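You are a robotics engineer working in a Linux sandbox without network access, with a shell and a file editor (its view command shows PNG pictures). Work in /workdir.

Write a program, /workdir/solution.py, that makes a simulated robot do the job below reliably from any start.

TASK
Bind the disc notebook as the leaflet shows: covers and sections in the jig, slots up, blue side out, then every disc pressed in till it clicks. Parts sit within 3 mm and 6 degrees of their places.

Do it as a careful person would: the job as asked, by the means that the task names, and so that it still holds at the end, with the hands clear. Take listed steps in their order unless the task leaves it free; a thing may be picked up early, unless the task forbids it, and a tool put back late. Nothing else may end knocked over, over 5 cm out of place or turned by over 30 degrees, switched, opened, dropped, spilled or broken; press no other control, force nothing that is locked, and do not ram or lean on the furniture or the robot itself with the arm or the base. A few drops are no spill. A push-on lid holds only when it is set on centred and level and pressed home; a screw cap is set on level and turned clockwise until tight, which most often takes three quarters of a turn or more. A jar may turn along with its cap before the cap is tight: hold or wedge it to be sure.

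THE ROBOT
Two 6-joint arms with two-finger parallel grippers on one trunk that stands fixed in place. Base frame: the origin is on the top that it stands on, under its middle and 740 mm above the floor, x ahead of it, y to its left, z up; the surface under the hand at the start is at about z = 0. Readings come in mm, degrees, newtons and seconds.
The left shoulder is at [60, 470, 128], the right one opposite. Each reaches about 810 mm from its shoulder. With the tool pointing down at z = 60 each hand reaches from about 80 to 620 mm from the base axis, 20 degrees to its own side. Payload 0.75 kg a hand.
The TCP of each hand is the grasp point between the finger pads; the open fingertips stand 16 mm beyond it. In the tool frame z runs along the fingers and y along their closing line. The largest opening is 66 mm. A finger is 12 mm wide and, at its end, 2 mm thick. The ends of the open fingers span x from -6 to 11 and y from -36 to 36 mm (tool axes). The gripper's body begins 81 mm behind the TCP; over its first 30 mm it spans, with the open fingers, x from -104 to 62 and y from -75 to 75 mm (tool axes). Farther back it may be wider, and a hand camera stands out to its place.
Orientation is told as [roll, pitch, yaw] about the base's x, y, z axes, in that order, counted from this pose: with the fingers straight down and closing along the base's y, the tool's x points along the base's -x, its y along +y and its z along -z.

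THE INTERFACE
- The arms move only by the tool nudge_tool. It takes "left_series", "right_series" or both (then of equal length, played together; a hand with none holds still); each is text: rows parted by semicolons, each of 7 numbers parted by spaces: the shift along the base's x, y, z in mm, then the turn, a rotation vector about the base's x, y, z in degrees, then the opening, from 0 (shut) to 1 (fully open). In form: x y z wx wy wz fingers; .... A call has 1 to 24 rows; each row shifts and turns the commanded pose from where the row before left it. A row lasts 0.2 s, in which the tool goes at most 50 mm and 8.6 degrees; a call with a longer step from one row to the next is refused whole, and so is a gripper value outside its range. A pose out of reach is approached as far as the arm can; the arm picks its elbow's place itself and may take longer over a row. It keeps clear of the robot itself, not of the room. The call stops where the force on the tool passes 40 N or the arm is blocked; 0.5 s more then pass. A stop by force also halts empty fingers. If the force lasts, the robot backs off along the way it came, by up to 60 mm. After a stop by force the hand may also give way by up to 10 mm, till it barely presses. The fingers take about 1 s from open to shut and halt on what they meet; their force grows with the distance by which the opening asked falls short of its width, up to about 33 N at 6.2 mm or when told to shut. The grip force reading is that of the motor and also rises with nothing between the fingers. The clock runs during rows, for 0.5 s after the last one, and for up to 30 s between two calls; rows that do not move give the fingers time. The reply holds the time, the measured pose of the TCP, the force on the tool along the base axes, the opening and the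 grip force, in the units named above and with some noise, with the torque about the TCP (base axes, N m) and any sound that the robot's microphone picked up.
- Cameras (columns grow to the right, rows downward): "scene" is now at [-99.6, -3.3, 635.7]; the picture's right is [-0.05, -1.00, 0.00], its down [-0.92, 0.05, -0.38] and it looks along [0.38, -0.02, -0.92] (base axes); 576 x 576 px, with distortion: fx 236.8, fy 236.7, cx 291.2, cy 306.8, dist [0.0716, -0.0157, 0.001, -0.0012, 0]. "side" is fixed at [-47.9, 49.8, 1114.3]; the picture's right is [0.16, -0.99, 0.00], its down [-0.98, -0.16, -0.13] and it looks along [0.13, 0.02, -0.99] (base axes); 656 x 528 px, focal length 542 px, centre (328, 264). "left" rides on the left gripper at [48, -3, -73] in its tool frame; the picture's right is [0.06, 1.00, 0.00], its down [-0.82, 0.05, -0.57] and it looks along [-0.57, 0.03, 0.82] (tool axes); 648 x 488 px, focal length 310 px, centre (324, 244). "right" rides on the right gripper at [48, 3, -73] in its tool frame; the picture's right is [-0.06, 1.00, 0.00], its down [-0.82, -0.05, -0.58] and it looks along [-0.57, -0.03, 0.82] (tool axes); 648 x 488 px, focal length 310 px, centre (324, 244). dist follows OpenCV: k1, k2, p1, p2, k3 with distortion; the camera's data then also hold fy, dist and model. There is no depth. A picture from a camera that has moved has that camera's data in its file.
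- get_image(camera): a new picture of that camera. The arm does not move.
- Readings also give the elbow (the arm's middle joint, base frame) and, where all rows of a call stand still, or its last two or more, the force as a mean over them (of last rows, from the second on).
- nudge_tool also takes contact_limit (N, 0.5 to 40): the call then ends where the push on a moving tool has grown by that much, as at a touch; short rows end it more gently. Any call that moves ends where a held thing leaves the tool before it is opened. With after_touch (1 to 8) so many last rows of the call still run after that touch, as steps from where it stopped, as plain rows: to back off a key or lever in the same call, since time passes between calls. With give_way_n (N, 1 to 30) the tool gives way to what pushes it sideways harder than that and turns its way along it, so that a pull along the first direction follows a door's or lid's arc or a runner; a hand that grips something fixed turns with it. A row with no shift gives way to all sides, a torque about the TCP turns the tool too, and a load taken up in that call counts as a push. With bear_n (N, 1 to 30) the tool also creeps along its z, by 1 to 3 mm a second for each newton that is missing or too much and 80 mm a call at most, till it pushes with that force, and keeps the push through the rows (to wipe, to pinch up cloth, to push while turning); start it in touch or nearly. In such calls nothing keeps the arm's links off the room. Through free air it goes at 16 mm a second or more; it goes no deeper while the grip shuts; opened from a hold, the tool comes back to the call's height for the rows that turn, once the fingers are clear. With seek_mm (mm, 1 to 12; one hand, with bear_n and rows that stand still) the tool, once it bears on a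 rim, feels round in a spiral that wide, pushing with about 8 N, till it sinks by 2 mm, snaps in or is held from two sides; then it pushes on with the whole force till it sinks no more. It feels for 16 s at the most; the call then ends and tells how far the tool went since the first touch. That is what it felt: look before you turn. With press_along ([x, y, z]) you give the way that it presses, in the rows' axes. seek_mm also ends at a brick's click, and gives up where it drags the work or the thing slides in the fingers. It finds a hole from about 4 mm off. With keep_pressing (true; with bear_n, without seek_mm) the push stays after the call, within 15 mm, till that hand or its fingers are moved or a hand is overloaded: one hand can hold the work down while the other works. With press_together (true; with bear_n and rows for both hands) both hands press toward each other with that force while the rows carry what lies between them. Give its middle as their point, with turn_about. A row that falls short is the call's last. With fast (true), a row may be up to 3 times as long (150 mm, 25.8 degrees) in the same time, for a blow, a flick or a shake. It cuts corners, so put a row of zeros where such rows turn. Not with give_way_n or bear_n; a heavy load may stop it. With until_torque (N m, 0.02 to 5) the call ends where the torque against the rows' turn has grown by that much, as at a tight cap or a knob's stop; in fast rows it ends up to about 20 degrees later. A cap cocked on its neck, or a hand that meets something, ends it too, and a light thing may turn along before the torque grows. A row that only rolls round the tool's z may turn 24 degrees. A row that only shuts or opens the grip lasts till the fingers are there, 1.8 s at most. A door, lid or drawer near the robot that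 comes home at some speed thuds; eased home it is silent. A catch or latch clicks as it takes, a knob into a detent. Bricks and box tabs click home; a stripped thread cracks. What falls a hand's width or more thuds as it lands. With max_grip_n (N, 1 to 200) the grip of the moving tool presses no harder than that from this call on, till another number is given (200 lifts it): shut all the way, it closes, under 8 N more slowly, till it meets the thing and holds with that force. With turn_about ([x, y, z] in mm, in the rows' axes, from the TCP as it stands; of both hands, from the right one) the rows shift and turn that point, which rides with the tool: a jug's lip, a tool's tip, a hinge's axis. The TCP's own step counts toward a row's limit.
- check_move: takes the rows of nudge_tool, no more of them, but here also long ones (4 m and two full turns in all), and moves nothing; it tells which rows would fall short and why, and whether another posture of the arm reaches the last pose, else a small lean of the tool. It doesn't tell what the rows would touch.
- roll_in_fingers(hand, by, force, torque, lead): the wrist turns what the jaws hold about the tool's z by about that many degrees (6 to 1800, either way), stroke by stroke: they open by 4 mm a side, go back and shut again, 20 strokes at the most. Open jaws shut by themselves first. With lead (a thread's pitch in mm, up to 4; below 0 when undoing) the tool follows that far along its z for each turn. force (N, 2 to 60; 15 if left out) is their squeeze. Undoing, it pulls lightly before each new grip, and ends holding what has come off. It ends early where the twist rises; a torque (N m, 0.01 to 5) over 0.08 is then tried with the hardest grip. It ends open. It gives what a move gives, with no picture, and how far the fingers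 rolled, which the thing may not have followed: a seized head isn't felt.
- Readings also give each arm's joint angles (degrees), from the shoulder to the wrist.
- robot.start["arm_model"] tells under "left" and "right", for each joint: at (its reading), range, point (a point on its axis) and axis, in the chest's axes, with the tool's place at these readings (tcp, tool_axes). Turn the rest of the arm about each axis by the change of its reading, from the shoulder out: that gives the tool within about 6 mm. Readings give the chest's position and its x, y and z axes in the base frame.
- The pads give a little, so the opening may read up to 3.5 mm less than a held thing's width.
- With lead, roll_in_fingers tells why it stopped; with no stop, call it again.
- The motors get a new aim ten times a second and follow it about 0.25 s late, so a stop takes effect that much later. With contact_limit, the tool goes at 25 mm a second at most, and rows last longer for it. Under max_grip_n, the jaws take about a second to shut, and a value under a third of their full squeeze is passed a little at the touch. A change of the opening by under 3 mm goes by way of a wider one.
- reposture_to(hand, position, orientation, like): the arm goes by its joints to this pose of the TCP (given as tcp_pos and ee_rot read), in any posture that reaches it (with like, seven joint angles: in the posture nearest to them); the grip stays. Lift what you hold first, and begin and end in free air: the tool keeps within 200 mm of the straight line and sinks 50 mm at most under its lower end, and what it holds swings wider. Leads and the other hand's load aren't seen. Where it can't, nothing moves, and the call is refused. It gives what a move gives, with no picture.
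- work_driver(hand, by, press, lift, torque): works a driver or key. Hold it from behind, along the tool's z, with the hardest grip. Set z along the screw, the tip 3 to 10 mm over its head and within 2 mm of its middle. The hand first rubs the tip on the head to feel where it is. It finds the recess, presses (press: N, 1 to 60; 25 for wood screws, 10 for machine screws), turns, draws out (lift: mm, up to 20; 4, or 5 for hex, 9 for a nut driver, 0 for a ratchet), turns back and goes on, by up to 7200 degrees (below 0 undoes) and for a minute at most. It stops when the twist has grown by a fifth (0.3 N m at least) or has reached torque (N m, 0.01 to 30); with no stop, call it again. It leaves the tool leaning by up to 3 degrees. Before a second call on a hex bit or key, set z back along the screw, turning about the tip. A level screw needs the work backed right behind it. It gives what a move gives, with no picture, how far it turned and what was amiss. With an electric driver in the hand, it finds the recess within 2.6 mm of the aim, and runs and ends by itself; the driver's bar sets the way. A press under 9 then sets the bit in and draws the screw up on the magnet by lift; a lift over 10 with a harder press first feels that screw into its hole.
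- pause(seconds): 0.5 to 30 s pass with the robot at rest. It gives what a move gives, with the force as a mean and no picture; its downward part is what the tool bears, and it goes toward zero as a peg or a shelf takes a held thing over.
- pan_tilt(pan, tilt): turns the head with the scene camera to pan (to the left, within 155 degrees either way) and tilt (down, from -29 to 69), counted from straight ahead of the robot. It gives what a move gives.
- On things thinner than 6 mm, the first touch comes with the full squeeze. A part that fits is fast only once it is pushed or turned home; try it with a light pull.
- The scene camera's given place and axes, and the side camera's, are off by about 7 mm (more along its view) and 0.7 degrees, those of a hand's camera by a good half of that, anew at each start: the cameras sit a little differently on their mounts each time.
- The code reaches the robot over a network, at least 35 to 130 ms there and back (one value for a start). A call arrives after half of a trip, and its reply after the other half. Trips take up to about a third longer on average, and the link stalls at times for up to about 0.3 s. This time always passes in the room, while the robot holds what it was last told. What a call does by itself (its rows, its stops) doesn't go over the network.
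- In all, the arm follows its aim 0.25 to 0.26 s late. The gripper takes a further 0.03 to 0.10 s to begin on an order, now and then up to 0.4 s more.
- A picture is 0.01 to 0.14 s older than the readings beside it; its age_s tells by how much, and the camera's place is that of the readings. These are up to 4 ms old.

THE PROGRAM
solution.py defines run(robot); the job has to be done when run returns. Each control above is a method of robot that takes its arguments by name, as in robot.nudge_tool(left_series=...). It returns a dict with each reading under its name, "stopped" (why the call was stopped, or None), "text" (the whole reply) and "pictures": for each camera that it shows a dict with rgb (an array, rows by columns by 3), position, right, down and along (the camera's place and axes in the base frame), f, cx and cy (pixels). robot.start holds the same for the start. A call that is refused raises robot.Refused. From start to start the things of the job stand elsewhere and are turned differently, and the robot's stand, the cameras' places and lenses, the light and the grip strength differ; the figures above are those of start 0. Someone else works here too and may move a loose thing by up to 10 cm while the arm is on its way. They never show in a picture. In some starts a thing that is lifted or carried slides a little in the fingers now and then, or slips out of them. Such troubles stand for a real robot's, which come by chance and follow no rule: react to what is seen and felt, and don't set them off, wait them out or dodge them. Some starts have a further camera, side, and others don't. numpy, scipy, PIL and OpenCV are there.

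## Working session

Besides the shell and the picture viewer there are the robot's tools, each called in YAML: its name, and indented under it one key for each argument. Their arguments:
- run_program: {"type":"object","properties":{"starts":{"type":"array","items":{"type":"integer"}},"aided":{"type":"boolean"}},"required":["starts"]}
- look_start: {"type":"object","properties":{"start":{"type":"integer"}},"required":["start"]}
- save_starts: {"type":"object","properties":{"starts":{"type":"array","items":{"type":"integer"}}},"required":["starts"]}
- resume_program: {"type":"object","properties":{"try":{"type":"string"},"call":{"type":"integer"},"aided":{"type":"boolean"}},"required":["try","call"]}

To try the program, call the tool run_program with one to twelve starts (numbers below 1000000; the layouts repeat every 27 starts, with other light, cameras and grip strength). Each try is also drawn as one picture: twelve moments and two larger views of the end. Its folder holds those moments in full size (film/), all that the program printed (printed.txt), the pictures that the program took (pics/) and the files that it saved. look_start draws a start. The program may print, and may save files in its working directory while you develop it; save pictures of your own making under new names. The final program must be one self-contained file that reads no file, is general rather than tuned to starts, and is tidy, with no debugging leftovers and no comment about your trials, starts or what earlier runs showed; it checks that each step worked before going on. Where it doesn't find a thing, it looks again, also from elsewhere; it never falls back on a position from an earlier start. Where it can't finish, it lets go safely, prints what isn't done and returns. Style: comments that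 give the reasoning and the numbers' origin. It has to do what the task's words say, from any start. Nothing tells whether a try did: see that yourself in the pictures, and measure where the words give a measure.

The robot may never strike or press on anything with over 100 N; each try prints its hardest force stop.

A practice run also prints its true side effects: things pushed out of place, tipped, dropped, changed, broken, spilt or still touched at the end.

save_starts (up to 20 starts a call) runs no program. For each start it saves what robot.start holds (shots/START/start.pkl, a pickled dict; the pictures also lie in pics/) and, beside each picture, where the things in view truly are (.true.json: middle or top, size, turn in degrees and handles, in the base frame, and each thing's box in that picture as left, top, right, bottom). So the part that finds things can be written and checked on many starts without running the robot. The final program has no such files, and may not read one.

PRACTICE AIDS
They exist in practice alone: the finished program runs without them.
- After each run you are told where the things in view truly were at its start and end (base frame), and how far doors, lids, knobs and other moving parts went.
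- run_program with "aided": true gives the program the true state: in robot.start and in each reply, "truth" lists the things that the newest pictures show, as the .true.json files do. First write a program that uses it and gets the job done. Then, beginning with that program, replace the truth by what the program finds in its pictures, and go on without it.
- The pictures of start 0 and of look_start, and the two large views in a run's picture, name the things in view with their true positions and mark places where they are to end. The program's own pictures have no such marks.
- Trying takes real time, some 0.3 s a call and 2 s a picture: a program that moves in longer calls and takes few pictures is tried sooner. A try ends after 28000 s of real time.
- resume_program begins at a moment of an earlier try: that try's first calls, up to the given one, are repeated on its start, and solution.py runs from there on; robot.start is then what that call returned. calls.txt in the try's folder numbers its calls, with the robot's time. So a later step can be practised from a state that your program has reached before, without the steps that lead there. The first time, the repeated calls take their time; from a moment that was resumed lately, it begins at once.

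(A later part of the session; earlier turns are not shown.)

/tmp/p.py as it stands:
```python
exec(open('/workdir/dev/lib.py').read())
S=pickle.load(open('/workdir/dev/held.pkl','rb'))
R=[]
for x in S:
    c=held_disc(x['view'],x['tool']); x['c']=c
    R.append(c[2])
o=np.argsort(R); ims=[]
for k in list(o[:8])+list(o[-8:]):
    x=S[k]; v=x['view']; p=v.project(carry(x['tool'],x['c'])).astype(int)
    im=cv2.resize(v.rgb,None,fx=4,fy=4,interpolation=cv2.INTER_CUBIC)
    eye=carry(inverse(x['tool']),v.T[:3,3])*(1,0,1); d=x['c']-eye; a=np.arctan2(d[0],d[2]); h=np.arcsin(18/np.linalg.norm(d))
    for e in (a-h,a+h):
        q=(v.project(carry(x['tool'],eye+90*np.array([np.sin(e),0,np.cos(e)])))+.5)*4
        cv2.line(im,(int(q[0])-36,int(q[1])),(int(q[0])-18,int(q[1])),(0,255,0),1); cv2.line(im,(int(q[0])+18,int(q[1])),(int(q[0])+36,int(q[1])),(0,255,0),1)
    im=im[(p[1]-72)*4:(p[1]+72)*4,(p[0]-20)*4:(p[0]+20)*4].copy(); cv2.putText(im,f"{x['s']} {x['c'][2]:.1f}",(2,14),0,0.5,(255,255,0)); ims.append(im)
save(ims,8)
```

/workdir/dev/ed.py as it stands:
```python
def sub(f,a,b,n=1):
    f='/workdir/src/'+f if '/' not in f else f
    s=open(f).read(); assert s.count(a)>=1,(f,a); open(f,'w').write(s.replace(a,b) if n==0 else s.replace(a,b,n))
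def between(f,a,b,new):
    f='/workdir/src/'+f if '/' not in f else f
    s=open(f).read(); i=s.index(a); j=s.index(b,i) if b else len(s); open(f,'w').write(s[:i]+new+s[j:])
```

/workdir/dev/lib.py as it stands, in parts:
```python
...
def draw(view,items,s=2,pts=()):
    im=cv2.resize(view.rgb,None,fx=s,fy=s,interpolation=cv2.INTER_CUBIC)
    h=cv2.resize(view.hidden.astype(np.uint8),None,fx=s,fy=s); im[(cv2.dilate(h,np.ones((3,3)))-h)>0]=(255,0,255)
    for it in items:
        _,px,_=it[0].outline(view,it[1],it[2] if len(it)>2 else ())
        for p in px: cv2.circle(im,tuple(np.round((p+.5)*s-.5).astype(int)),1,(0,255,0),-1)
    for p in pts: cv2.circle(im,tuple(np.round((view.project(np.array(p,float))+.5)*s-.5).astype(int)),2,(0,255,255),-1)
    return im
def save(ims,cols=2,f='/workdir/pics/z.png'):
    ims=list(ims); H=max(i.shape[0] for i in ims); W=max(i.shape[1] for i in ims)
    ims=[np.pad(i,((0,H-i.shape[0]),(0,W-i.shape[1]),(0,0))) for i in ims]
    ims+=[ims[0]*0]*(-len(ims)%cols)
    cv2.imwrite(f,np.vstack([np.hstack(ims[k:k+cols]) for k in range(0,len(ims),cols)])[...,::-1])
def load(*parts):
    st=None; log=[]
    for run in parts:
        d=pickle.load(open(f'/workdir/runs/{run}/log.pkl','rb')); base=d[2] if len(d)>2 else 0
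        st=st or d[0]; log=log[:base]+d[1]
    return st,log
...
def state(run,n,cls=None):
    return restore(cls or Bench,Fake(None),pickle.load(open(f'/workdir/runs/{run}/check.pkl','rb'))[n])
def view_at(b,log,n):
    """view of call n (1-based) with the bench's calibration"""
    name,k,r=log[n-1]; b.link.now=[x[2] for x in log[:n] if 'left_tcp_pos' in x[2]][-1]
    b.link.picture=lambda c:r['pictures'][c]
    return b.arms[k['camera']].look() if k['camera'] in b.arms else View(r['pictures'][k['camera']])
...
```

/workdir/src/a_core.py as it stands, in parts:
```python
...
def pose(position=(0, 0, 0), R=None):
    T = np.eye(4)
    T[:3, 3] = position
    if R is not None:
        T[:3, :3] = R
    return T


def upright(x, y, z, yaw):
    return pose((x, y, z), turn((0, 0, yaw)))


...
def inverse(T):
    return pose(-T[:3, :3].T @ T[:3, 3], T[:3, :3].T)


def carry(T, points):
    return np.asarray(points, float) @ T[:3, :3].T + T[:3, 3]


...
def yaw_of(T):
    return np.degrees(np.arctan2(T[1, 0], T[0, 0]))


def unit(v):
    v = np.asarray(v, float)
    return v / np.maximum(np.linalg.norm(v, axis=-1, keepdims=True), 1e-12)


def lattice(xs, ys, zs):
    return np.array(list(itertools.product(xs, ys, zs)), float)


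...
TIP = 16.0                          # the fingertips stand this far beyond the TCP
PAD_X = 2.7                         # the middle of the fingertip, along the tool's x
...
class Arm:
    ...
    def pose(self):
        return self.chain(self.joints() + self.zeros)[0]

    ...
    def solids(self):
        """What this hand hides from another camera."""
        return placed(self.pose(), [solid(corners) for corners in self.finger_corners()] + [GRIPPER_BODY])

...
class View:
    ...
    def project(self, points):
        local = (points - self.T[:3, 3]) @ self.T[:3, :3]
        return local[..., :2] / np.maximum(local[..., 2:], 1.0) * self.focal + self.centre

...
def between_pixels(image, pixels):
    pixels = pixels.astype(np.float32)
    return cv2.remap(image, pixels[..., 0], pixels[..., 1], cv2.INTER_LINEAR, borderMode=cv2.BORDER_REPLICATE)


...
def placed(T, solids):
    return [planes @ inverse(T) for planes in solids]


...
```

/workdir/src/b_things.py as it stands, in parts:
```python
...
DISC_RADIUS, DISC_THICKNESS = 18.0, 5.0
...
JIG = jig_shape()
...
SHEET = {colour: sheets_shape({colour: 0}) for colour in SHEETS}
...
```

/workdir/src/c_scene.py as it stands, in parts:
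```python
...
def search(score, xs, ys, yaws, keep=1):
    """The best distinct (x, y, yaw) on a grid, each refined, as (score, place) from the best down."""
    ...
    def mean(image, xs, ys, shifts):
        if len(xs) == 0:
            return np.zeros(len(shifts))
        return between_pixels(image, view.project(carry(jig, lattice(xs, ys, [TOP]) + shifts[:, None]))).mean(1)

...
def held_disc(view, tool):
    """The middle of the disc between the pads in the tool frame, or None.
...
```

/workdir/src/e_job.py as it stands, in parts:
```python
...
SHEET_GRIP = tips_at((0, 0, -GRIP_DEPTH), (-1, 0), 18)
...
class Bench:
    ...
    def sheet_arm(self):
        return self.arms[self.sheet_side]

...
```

View /workdir/pics/z.png

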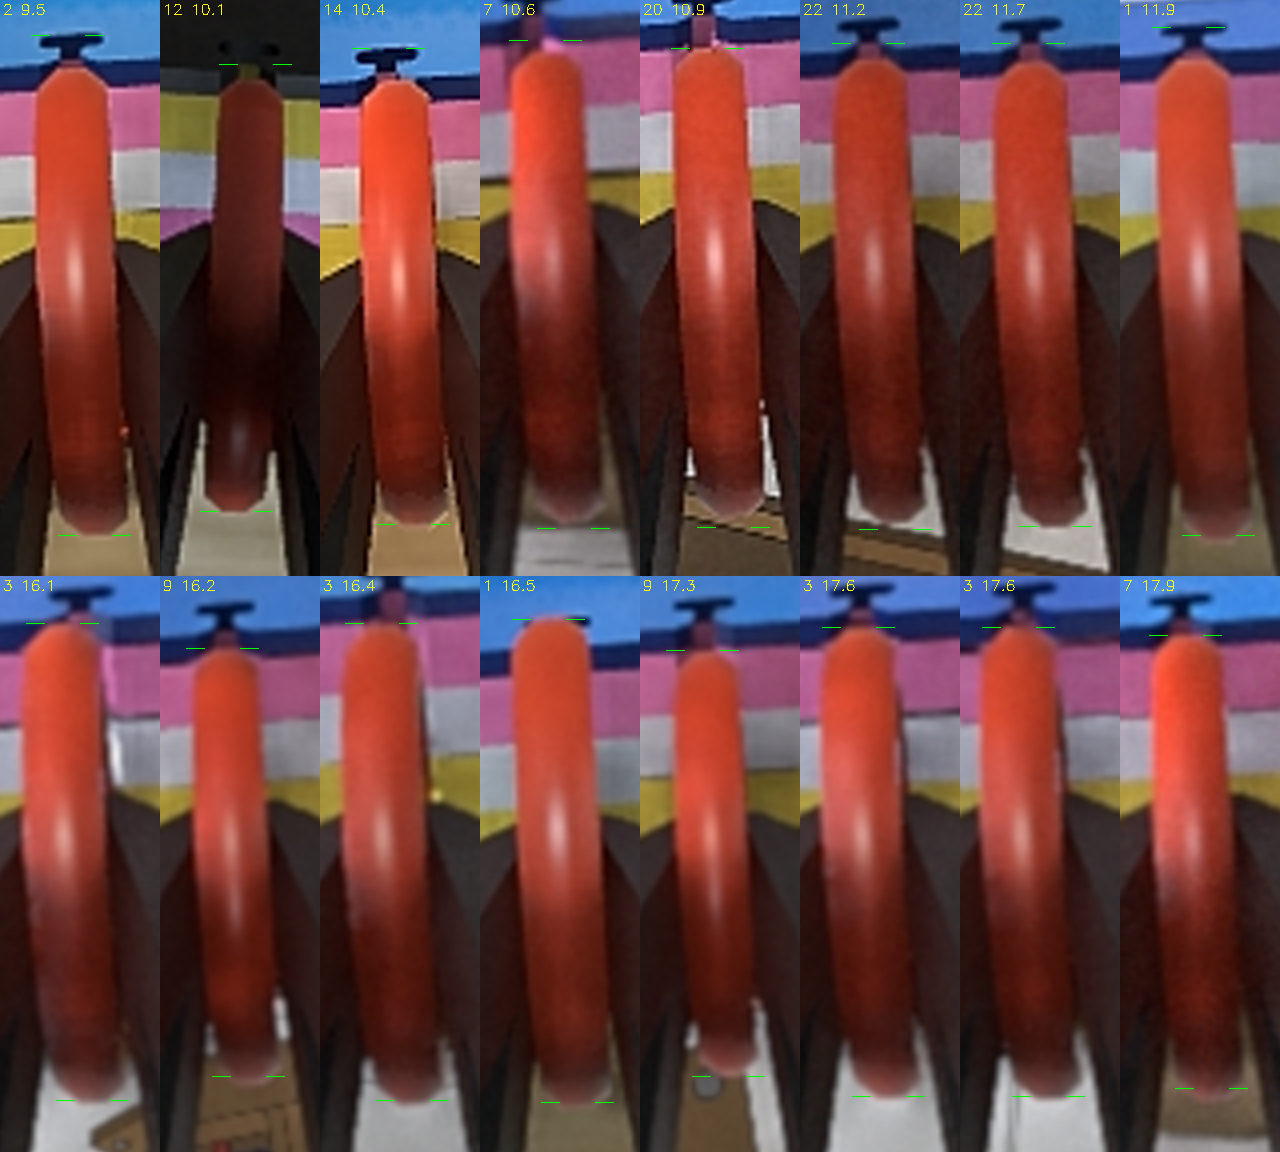

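```bash
cd /workdir && cat > /tmp/e.py <<'EOF'
exec(open('/workdir/dev/ed.py').read())
between('c_scene.py','def held_disc',None,'''def held_disc(view, tool):
    """The middle of the disc between the pads in the tool frame, or None.

    The hand's camera lies in the disc's plane, so it sees a red bar whose two ends are tangents.
    """
    eye = carry(inverse(tool), view.T[:3, 3]) * (1, 0, 1)
    pads = np.array([PAD_X, 0, TIP - 2]) - eye
    angles = np.arctan2(pads[0], pads[2]) + np.radians(np.arange(-25, 25.01, 0.05))
    rays = np.column_stack([np.sin(angles), 0 * angles, np.cos(angles)])
    steps, middle = np.arange(len(rays)), len(rays) // 2
    # A strip of the picture along the bar, 12 rows and 5 columns to the millimetre.
    across = np.arange(-3, 3.01, 0.2)
    points = eye + np.linalg.norm(pads) * rays[:, None] + lattice([0], across, [0])
    strip = between_pixels(view.soft, view.project(carry(tool, points)))
    redness = np.log(strip[..., 0] + 1) - np.log(strip[..., 1:].max(2) + 1)
    # Highlights on the rim leave short gaps in the bar.
    red = (redness[:, np.abs(across) < 0.7].mean(1) > 0.25).astype(np.uint8)
    gaps = np.flatnonzero(cv2.morphologyEx(red[None], cv2.MORPH_CLOSE, np.ones((1, 101)))[0] == 0)
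    if middle in gaps or not len(gaps) or not gaps[0] < middle < gaps[-1]:
        return None
    # The rim mirrors what is behind it, and that has edges of its own. So each end is matched by its
    # whole outline: flat over 2 mm and then chamfered, with the redder side inward.
    slope = np.minimum(np.linalg.norm(np.roll(strip, 3, 0) - np.roll(strip, -3, 0), axis=2), 2.5)
    fall = np.clip(np.roll(redness, 4, 0) - np.roll(redness, -4, 0), -0.3, 0.3)
    columns = np.arange(4, len(across) - 4)
    chamfer = np.round(12 * np.maximum(np.abs(across[columns]) - 1, 0)).astype(int)
    ends = []
    for way, rough in ((-1, gaps[gaps < middle][-1]), (1, gaps[gaps > middle][0])):
        rows = np.clip(steps[:, None] - way * chamfer, 0, steps[-1])
        match = np.max([(slope + 8 * way * fall)[rows, columns + shift].mean(1) for shift in range(-4, 5)], 0)
        ends.append(np.argmax(match * np.exp(-((steps - rough) / 50) ** 2)))
    half = max(angles[ends[1]] - angles[ends[0]], 0.01) / 2
    centre = eye + unit(rays[ends].sum(0)) * DISC_RADIUS / np.sin(half)
    return centre if np.linalg.norm(centre - eye - pads) < DISC_RADIUS + 2 else None
''')
EOF
python3 /tmp/e.py; cat >> /tmp/p.py <<'EOF'
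for s in sorted({x['s'] for x in S}): print(s,' '.join(f"({x['c'][0]:.1f},{x['c'][2]:.1f})" for x in S if x['s']==s))
EOF
python3 /tmp/p.py
```

```text
1 (3.2,14.6) (3.3,14.6) (3.6,13.1) (4.1,16.2) (3.0,14.7) (2.7,15.5) (3.0,14.2) (3.4,12.8)
2 (3.4,14.0)
3 (3.1,16.2) (2.9,16.2) (2.7,15.1) (1.8,14.9) (2.4,16.2) (1.9,17.2) (1.9,17.5) (2.4,16.0)
7 (1.7,14.6) (1.7,16.4) (0.3,18.4) (2.3,12.8)
9 (1.1,16.6) (2.0,19.3) (2.2,19.1) (2.2,16.0)
12 (2.9,14.7) (3.0,12.9) (2.7,13.3) (3.5,14.7) (3.5,14.4) (2.6,15.5) (2.4,14.4) (3.3,14.2)
13 (2.4,14.2) (1.7,13.3) (1.9,14.4) (2.6,14.8)
14 (1.9,14.9) (2.9,16.0) (3.7,14.9) (3.7,14.9) (3.4,14.8)
20 (1.5,13.8) (2.3,13.7) (3.1,15.4) (2.8,16.3)
22 (3.1,13.2) (2.9,14.4) (3.9,13.9) (2.4,15.5)
```

View /workdir/pics/z.png

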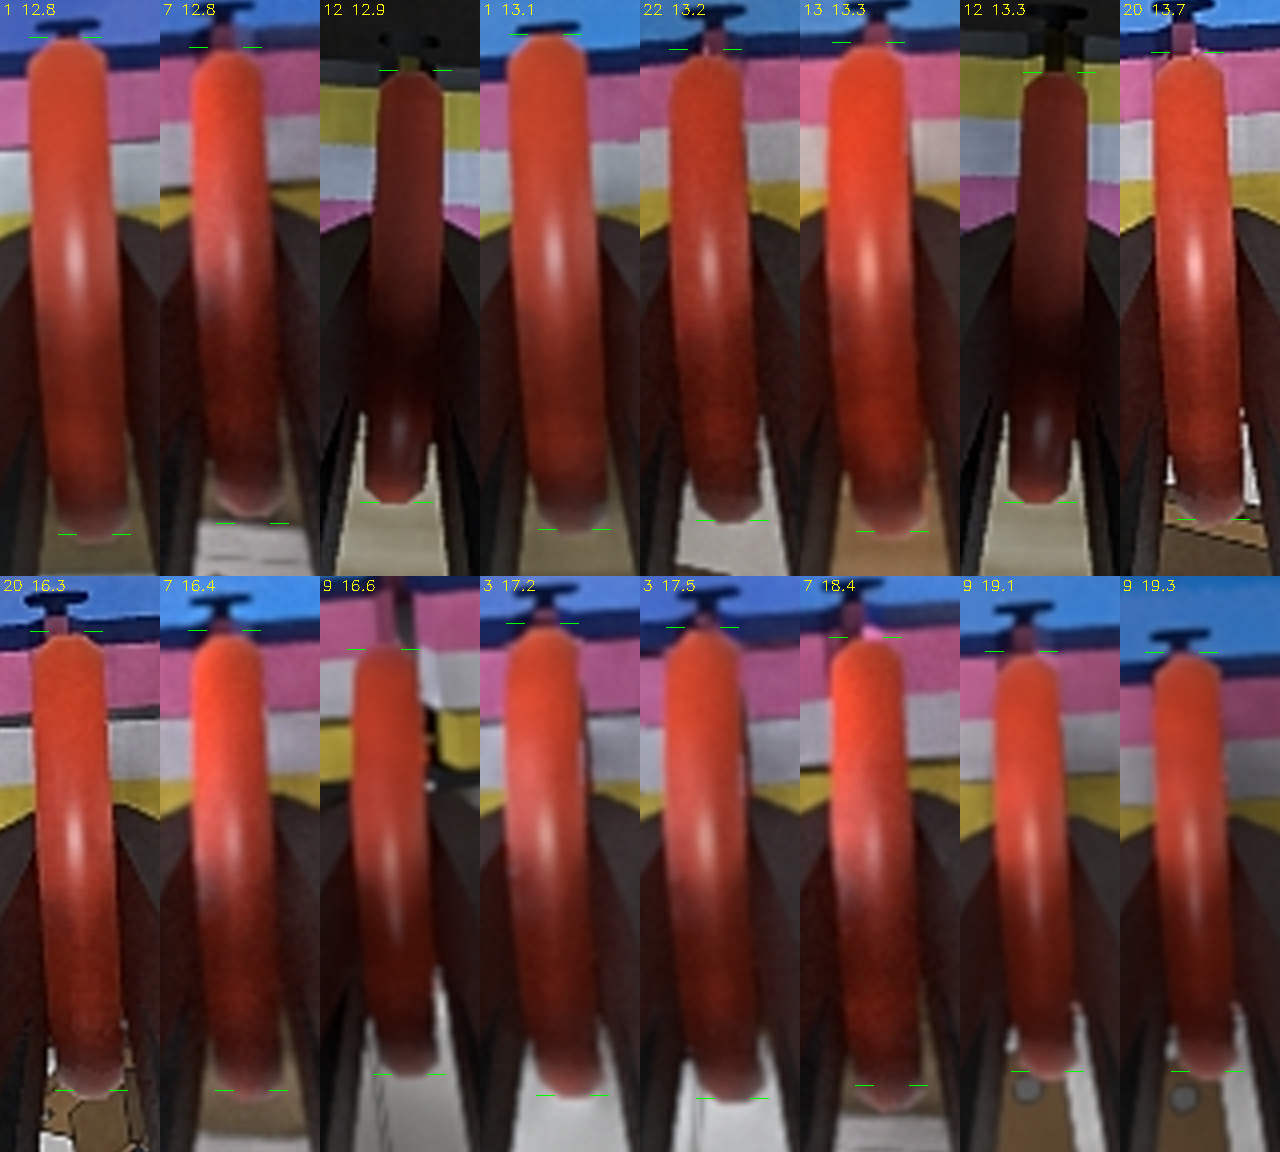

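```bash
cd /workdir && cat > /tmp/p.py <<'EOF'
import re
for s in (1,2,3,5,7,9,12,13,14,20,22):
    L=open(f'/workdir/runs/020_start{s}/notes.txt').read().split('\n'); out=[]; cur={}
    for l in L:
        v=[float(x) for x in re.findall(r'-?\d+\.\d+',l)]
        if '] rack' in l: cur={'r':v[2]-112,'rs':v[4]}
        elif re.search(r'\] (black|yellow|white|pink|blue) \[',l): cur.update(s=v[2],ss=v[6])
        elif 'last look' in l and 's' in cur and len(out)<5: cur['l']=v[2]
        elif 'taken' in l and 's' in cur: cur['t']=v[2]
        elif 'in hand' in l and 't' in cur: out.append(f"r{cur['r']:+.1f}({cur['rs']:.2f}) s{cur['s']:+.1f}({cur['ss']:.2f}) l{cur['l']:+.1f} t{cur['t']:+.1f} h{v[2]:+.1f}".replace('0.','.')); cur={}
    print(s,' | '.join(out))
EOF
python3 /tmp/p.py
```

```text
1 r+.1(.64) s-.3(.72) l+.2 t+.7 h-1.2 | r-.0(.78) s+1.0(.90) l+.8 t-.8 h-2.0 | r-.5(.70) s+.1(.93) l+.7 t-.9 h-.6 | r+2.9(.83) s+2.0(.87) l+.5 t+.7 h-3.9 | r+1.1(.85) s-.2(.85) l+.2 t-1.1 h-.6
2 r-1.3(.67) s+.5(.71) l+.2 t-.0 h-2.5 | r-1.7(.66) s+1.0(.85) l+.3 t+.2 h-3.8 | r-2.1(.63) s-.2(.87) l+.3 t-2.5 h-.5 | r+1.5(.84) s+.8(.92) l+.3 t-.8 h-2.0 | r+.0(.87) s-.1(.86) l+.2 t+.1 h-3.1
3 r-.7(.71) s+7.1(.70) l+.3 t-.7 h-8.2 | r-.2(.61) s+2.5(.91) l-.5 t-1.3 h-3.1 | r-1.5(.64) s+.4(.90) l+.6 t-.2 h-2.4 | r+2.6(.94) s+2.7(.92) l-.2 t+.6 h-4.6 | r+1.5(.82) s+.2(.82) l+.1 t-.3 h-2.2
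5 r+.1(.67) s-.2(.70) l+.2 t-1.0 h+1.3 | r-.0(.74) s+.8(.83) l+.6 t-2.2 h+.3 | r-.4(.71) s+.1(.90) l+.8 t-1.6 h-.4 | r+2.1(.65) s-.4(.88) l+.9 t-.8 h+1.7 | r+1.7(.80) s+.1(.81) l+.3 t-.4 h+11.9
7 r-1.0(.71) s-.1(.84) l+.2 t+2.3 h-4.7 | r-.7(.79) s-.3(.90) l+.4 t-.1 h-2.8 | r-.6(.68) s+.7(.91) l+.4 t+.1 h-3.7 | r-.4(.90) s+.5(.95) l+.9 t-.2 h-2.8 | r+1.4(.80) s-.0(.81) l+.2 t+.0 h-2.8
9 r-3.1(.62) s-1.0(.72) l+.1 t-.3 h-3.3 | r-2.8(.77) s-.8(.85) l+.2 t-.5 h-9.4 | r-.8(.80) s+.8(.88) l+.2 t-.5 h-2.4 | r-.1(.76) s-.2(.88) l+.4 t-.2 h-9.4 | r-.5(.82) s-.5(.83) l+.3 t-.3 h-2.2
12 r-1.3(.60) s+.9(.70) l+.2 t-.1 h-3.5 | r-1.6(.59) s+2.1(.91) l-.4 t-1.0 h-3.6 | r-.9(.67) s+.7(.90) l+.5 t-.0 h-2.3 | r-.1(.81) s+1.8(.92) l-.7 t-.5 h-3.8 | r+2.0(.90) s+1.2(.91) l+.1 t-1.5 h-2.0
13 r-.1(.65) s-.5(.76) l+.1 t-.2 h-.4 | r-.3(.72) s+.9(.83) l+.8 t+.3 h-2.9 | r-.7(.64) s+.6(.92) l+1.1 t-1.8 h-.4 | r-.3(.80) s-.5(.87) l+.6 t-.7 h+.2 | r-8.9(.70) s-.5(.73) l+.2 t+1.4 h-2.3
14 r+.1(.72) s+.3(.76) l+.1 t+.3 h-.8 | r-.4(.76) s+1.1(.88) l+.1 t-1.1 h-1.1 | r-1.3(.91) s-.1(.97) l+.8 t-1.0 h-.1 | r-.1(.93) s+.8(.91) l+.6 t-.7 h-.0 | r-.8(.83) s-.7(.84) l+.2 t-1.8 h+.2
20 r-.9(.65) s+1.0(.78) l+.3 t-1.3 h-1.5 | r-.9(.90) s-.2(.91) l+.4 t-.1 h-1.2 | r-.5(.84) s+.0(.88) l+.8 t-.6 h-.3 | r-.9(.81) s+1.6(.92) l+.2 t-.6 h-2.2 | r-.0(.87) s-.2(.87) l+.2 t+1.3 h-2.4
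22 r-2.7(.65) s-.1(.74) l+.1 t-1.1 h-2.2 | r-2.3(.82) s-.4(.89) l+.4 t+.4 h-2.7 | r-1.3(.83) s+.1(.95) l+.5 t+.2 h-1.9 | r-3.0(.79) s+.2(.92) l+.3 t-.8 h-2.8 | r-.6(.90) s-.6(.92) l+.3 t-.7 h-.8
```

```bash
cd /workdir && cat > /tmp/v.py <<'EOF'
exec(open('/workdir/dev/lib.py').read())
ims=[]
def one(run,cp,n,colour):
    st,log=load(run); b=state(run,cp); v=view_at(b,log,n); v.T=b.watch@v.T
    t=[t for t in log[n-1][2]['truth'] if colour in t['name']][0]
    print(run,n,t['centre'],t['yaw'],t['tilt'],t['foot_top_z'],'tool',b.sheet_arm.pose()[:3,3],'expected',(b.sheet_arm.pose()@inverse(SHEET_GRIP))[:3,3])
    T=upright(*(np.array(t['centre'])+(0,0,50)),yaw_of(b.jig))
    ims.append(draw(v,[(SHEET[colour],T,b.sheet_arm.solids()[:2]+placed(b.jig,JIG.solids))],2)[:640,300:940])
one('020_start5',202,216,'blue'); one('020_start5',202,222,'blue'); one('020_start5',202,238,'blue')
import re
L=[int(re.match(r'\[(\d+)',l).group(1)) for l in open('/workdir/runs/020_start9/notes.txt') if 'in hand' in l]
one('020_start9',min(pickle.load(open('/workdir/runs/020_start9/check.pkl','rb')).keys()-{45,46,44,43,47}),L[2],'yellow')
save(ims)
EOF
python3 /tmp/v.py; for s in 1 2 3 5 7 9 12 13 14 20 22; do echo -n "$s: "; grep "seated" runs/020_start$s/notes.txt | awk '{printf "(%.0f %.0f %.2f) ", $4,$5,$6} END {print ""}'; done
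```

```text
020_start5 216 [129.0, -1.0, 153.0] -90.0 4 [97.0, 209.0] tool [128.35   2.40 214.91] expected [128.33   0.01 216.84]
020_start5 222 [143.0, 0.0, 108.0] -90.0 1 [58.0, 158.0] tool [142.47   8.27 168.97] expected [142.46   6.02 171.06]
020_start5 238 [144.0, 0.0, 62.0] -90.0 0 [12.0, 112.0] tool [153.90   5.30 155.89] expected [153.88   2.91 157.83]
020_start9 101 [197.0, -3.0, 157.0] -90.0 1 [105.0, 209.0] tool [199.49   0.47 212.82] expected [199.51  -1.93 214.73]
1: (-7 110 0.90) (2 112 0.83) (2 112 0.86) (2 112 0.90) (1 111 0.96) 
2: (-4 111 0.86) (-2 111 0.80) (-3 112 0.81) (1 114 0.72) (1 112 0.90) 
3: (-9 109 0.86) (0 111 0.79) (-1 112 0.77) (1 114 0.68) (0 111 0.78) 
5: (-7 110 0.86) (-6 111 0.78) (2 113 0.79) (3 114 0.76) (2 115 0.78) (2 116 0.79) (2 116 0.78) (1 115 0.79) (1 110 0.79) 
7: (-5 109 0.90) (1 111 0.78) (-2 111 0.73) (-15 110 0.74) (-3 113 0.78) 
9: (-11 108 0.90) (-8 112 0.93) (-1 112 0.79) (4 115 0.85) (4 112 0.84) (-2 109 0.82) 
12: (-4 111 0.89) (-8 110 0.84) (-11 110 0.82) (-8 112 0.80) (3 115 0.84) (0 111 0.97) 
13: (-10 109 0.90) (-6 111 0.85) (4 113 0.84) (0 116 0.86) (4 114 0.85) (1 111 0.86) 
14: (-5 111 0.88) (-1 112 0.86) (-2 112 0.82) (1 114 0.76) (1 112 0.95) 
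20: (-11 109 0.85) (3 112 0.86) (1 113 0.87) (-6 112 0.78) (1 111 0.97) 
22: (-8 110 0.89) (3 112 0.90) (3 113 0.85) (-7 112 0.77) (4 127 0.88) (2 112 0.90) 
```

View /workdir/pics/z.png

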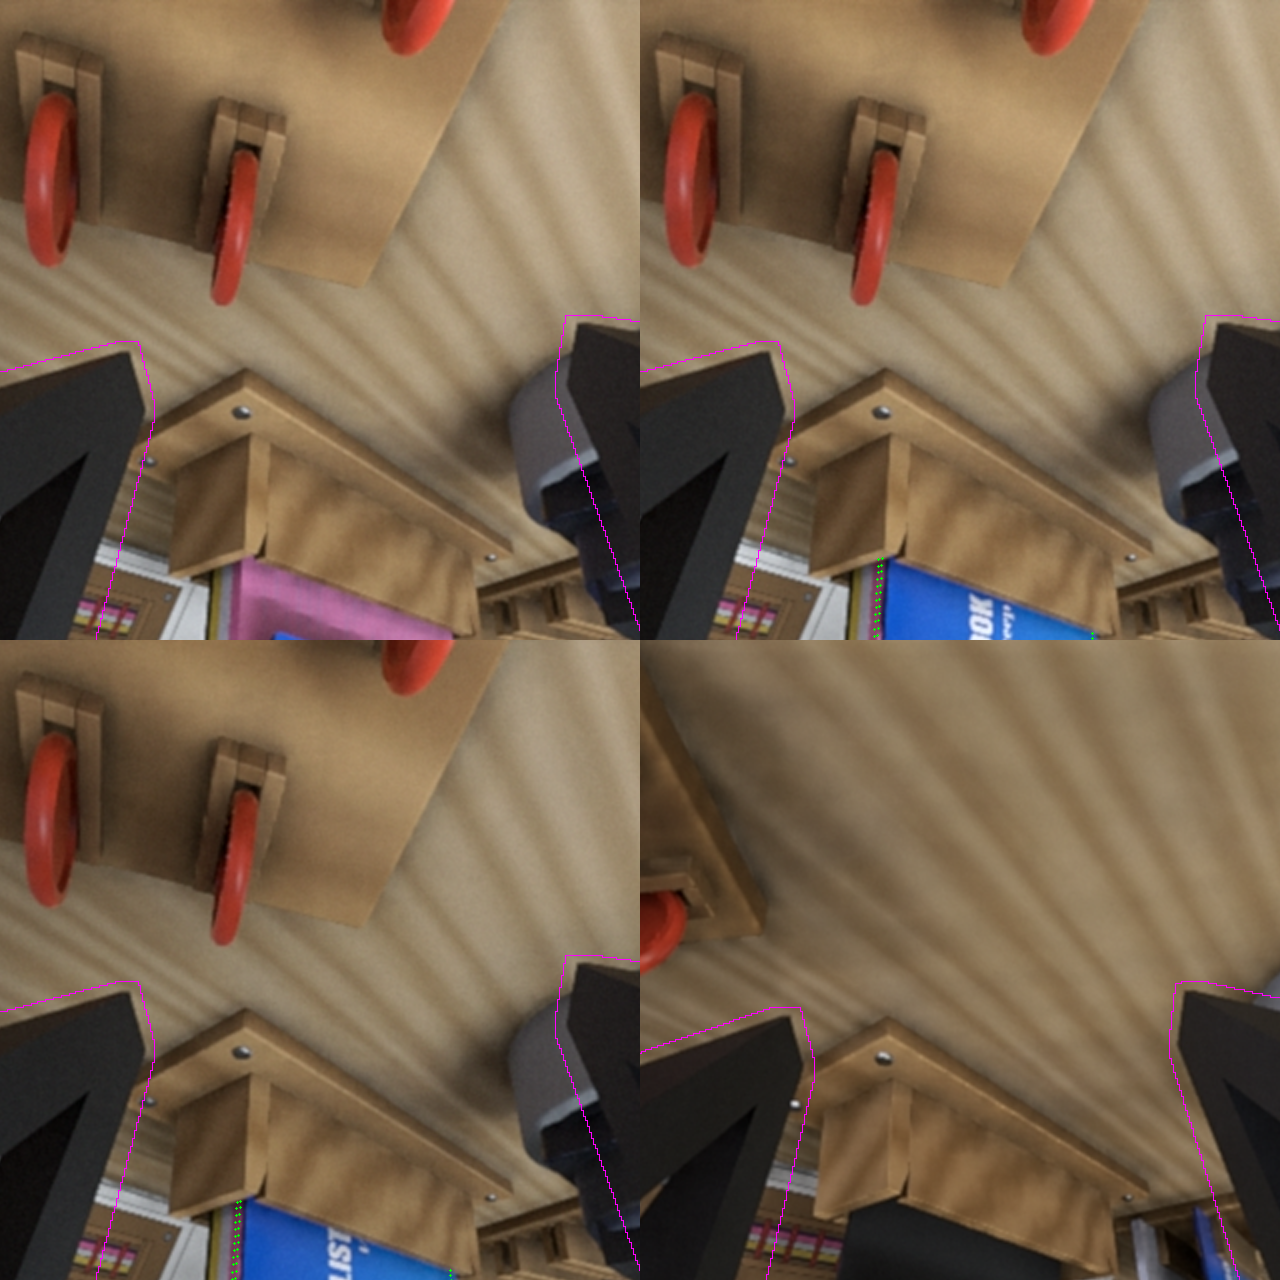

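```bash
cd /workdir && sed -i 's/,2)\[:640,300:940\])/,2)[456:,300:940])/' /tmp/v.py && python3 /tmp/v.py >/dev/null
```

```text
(no output)
```

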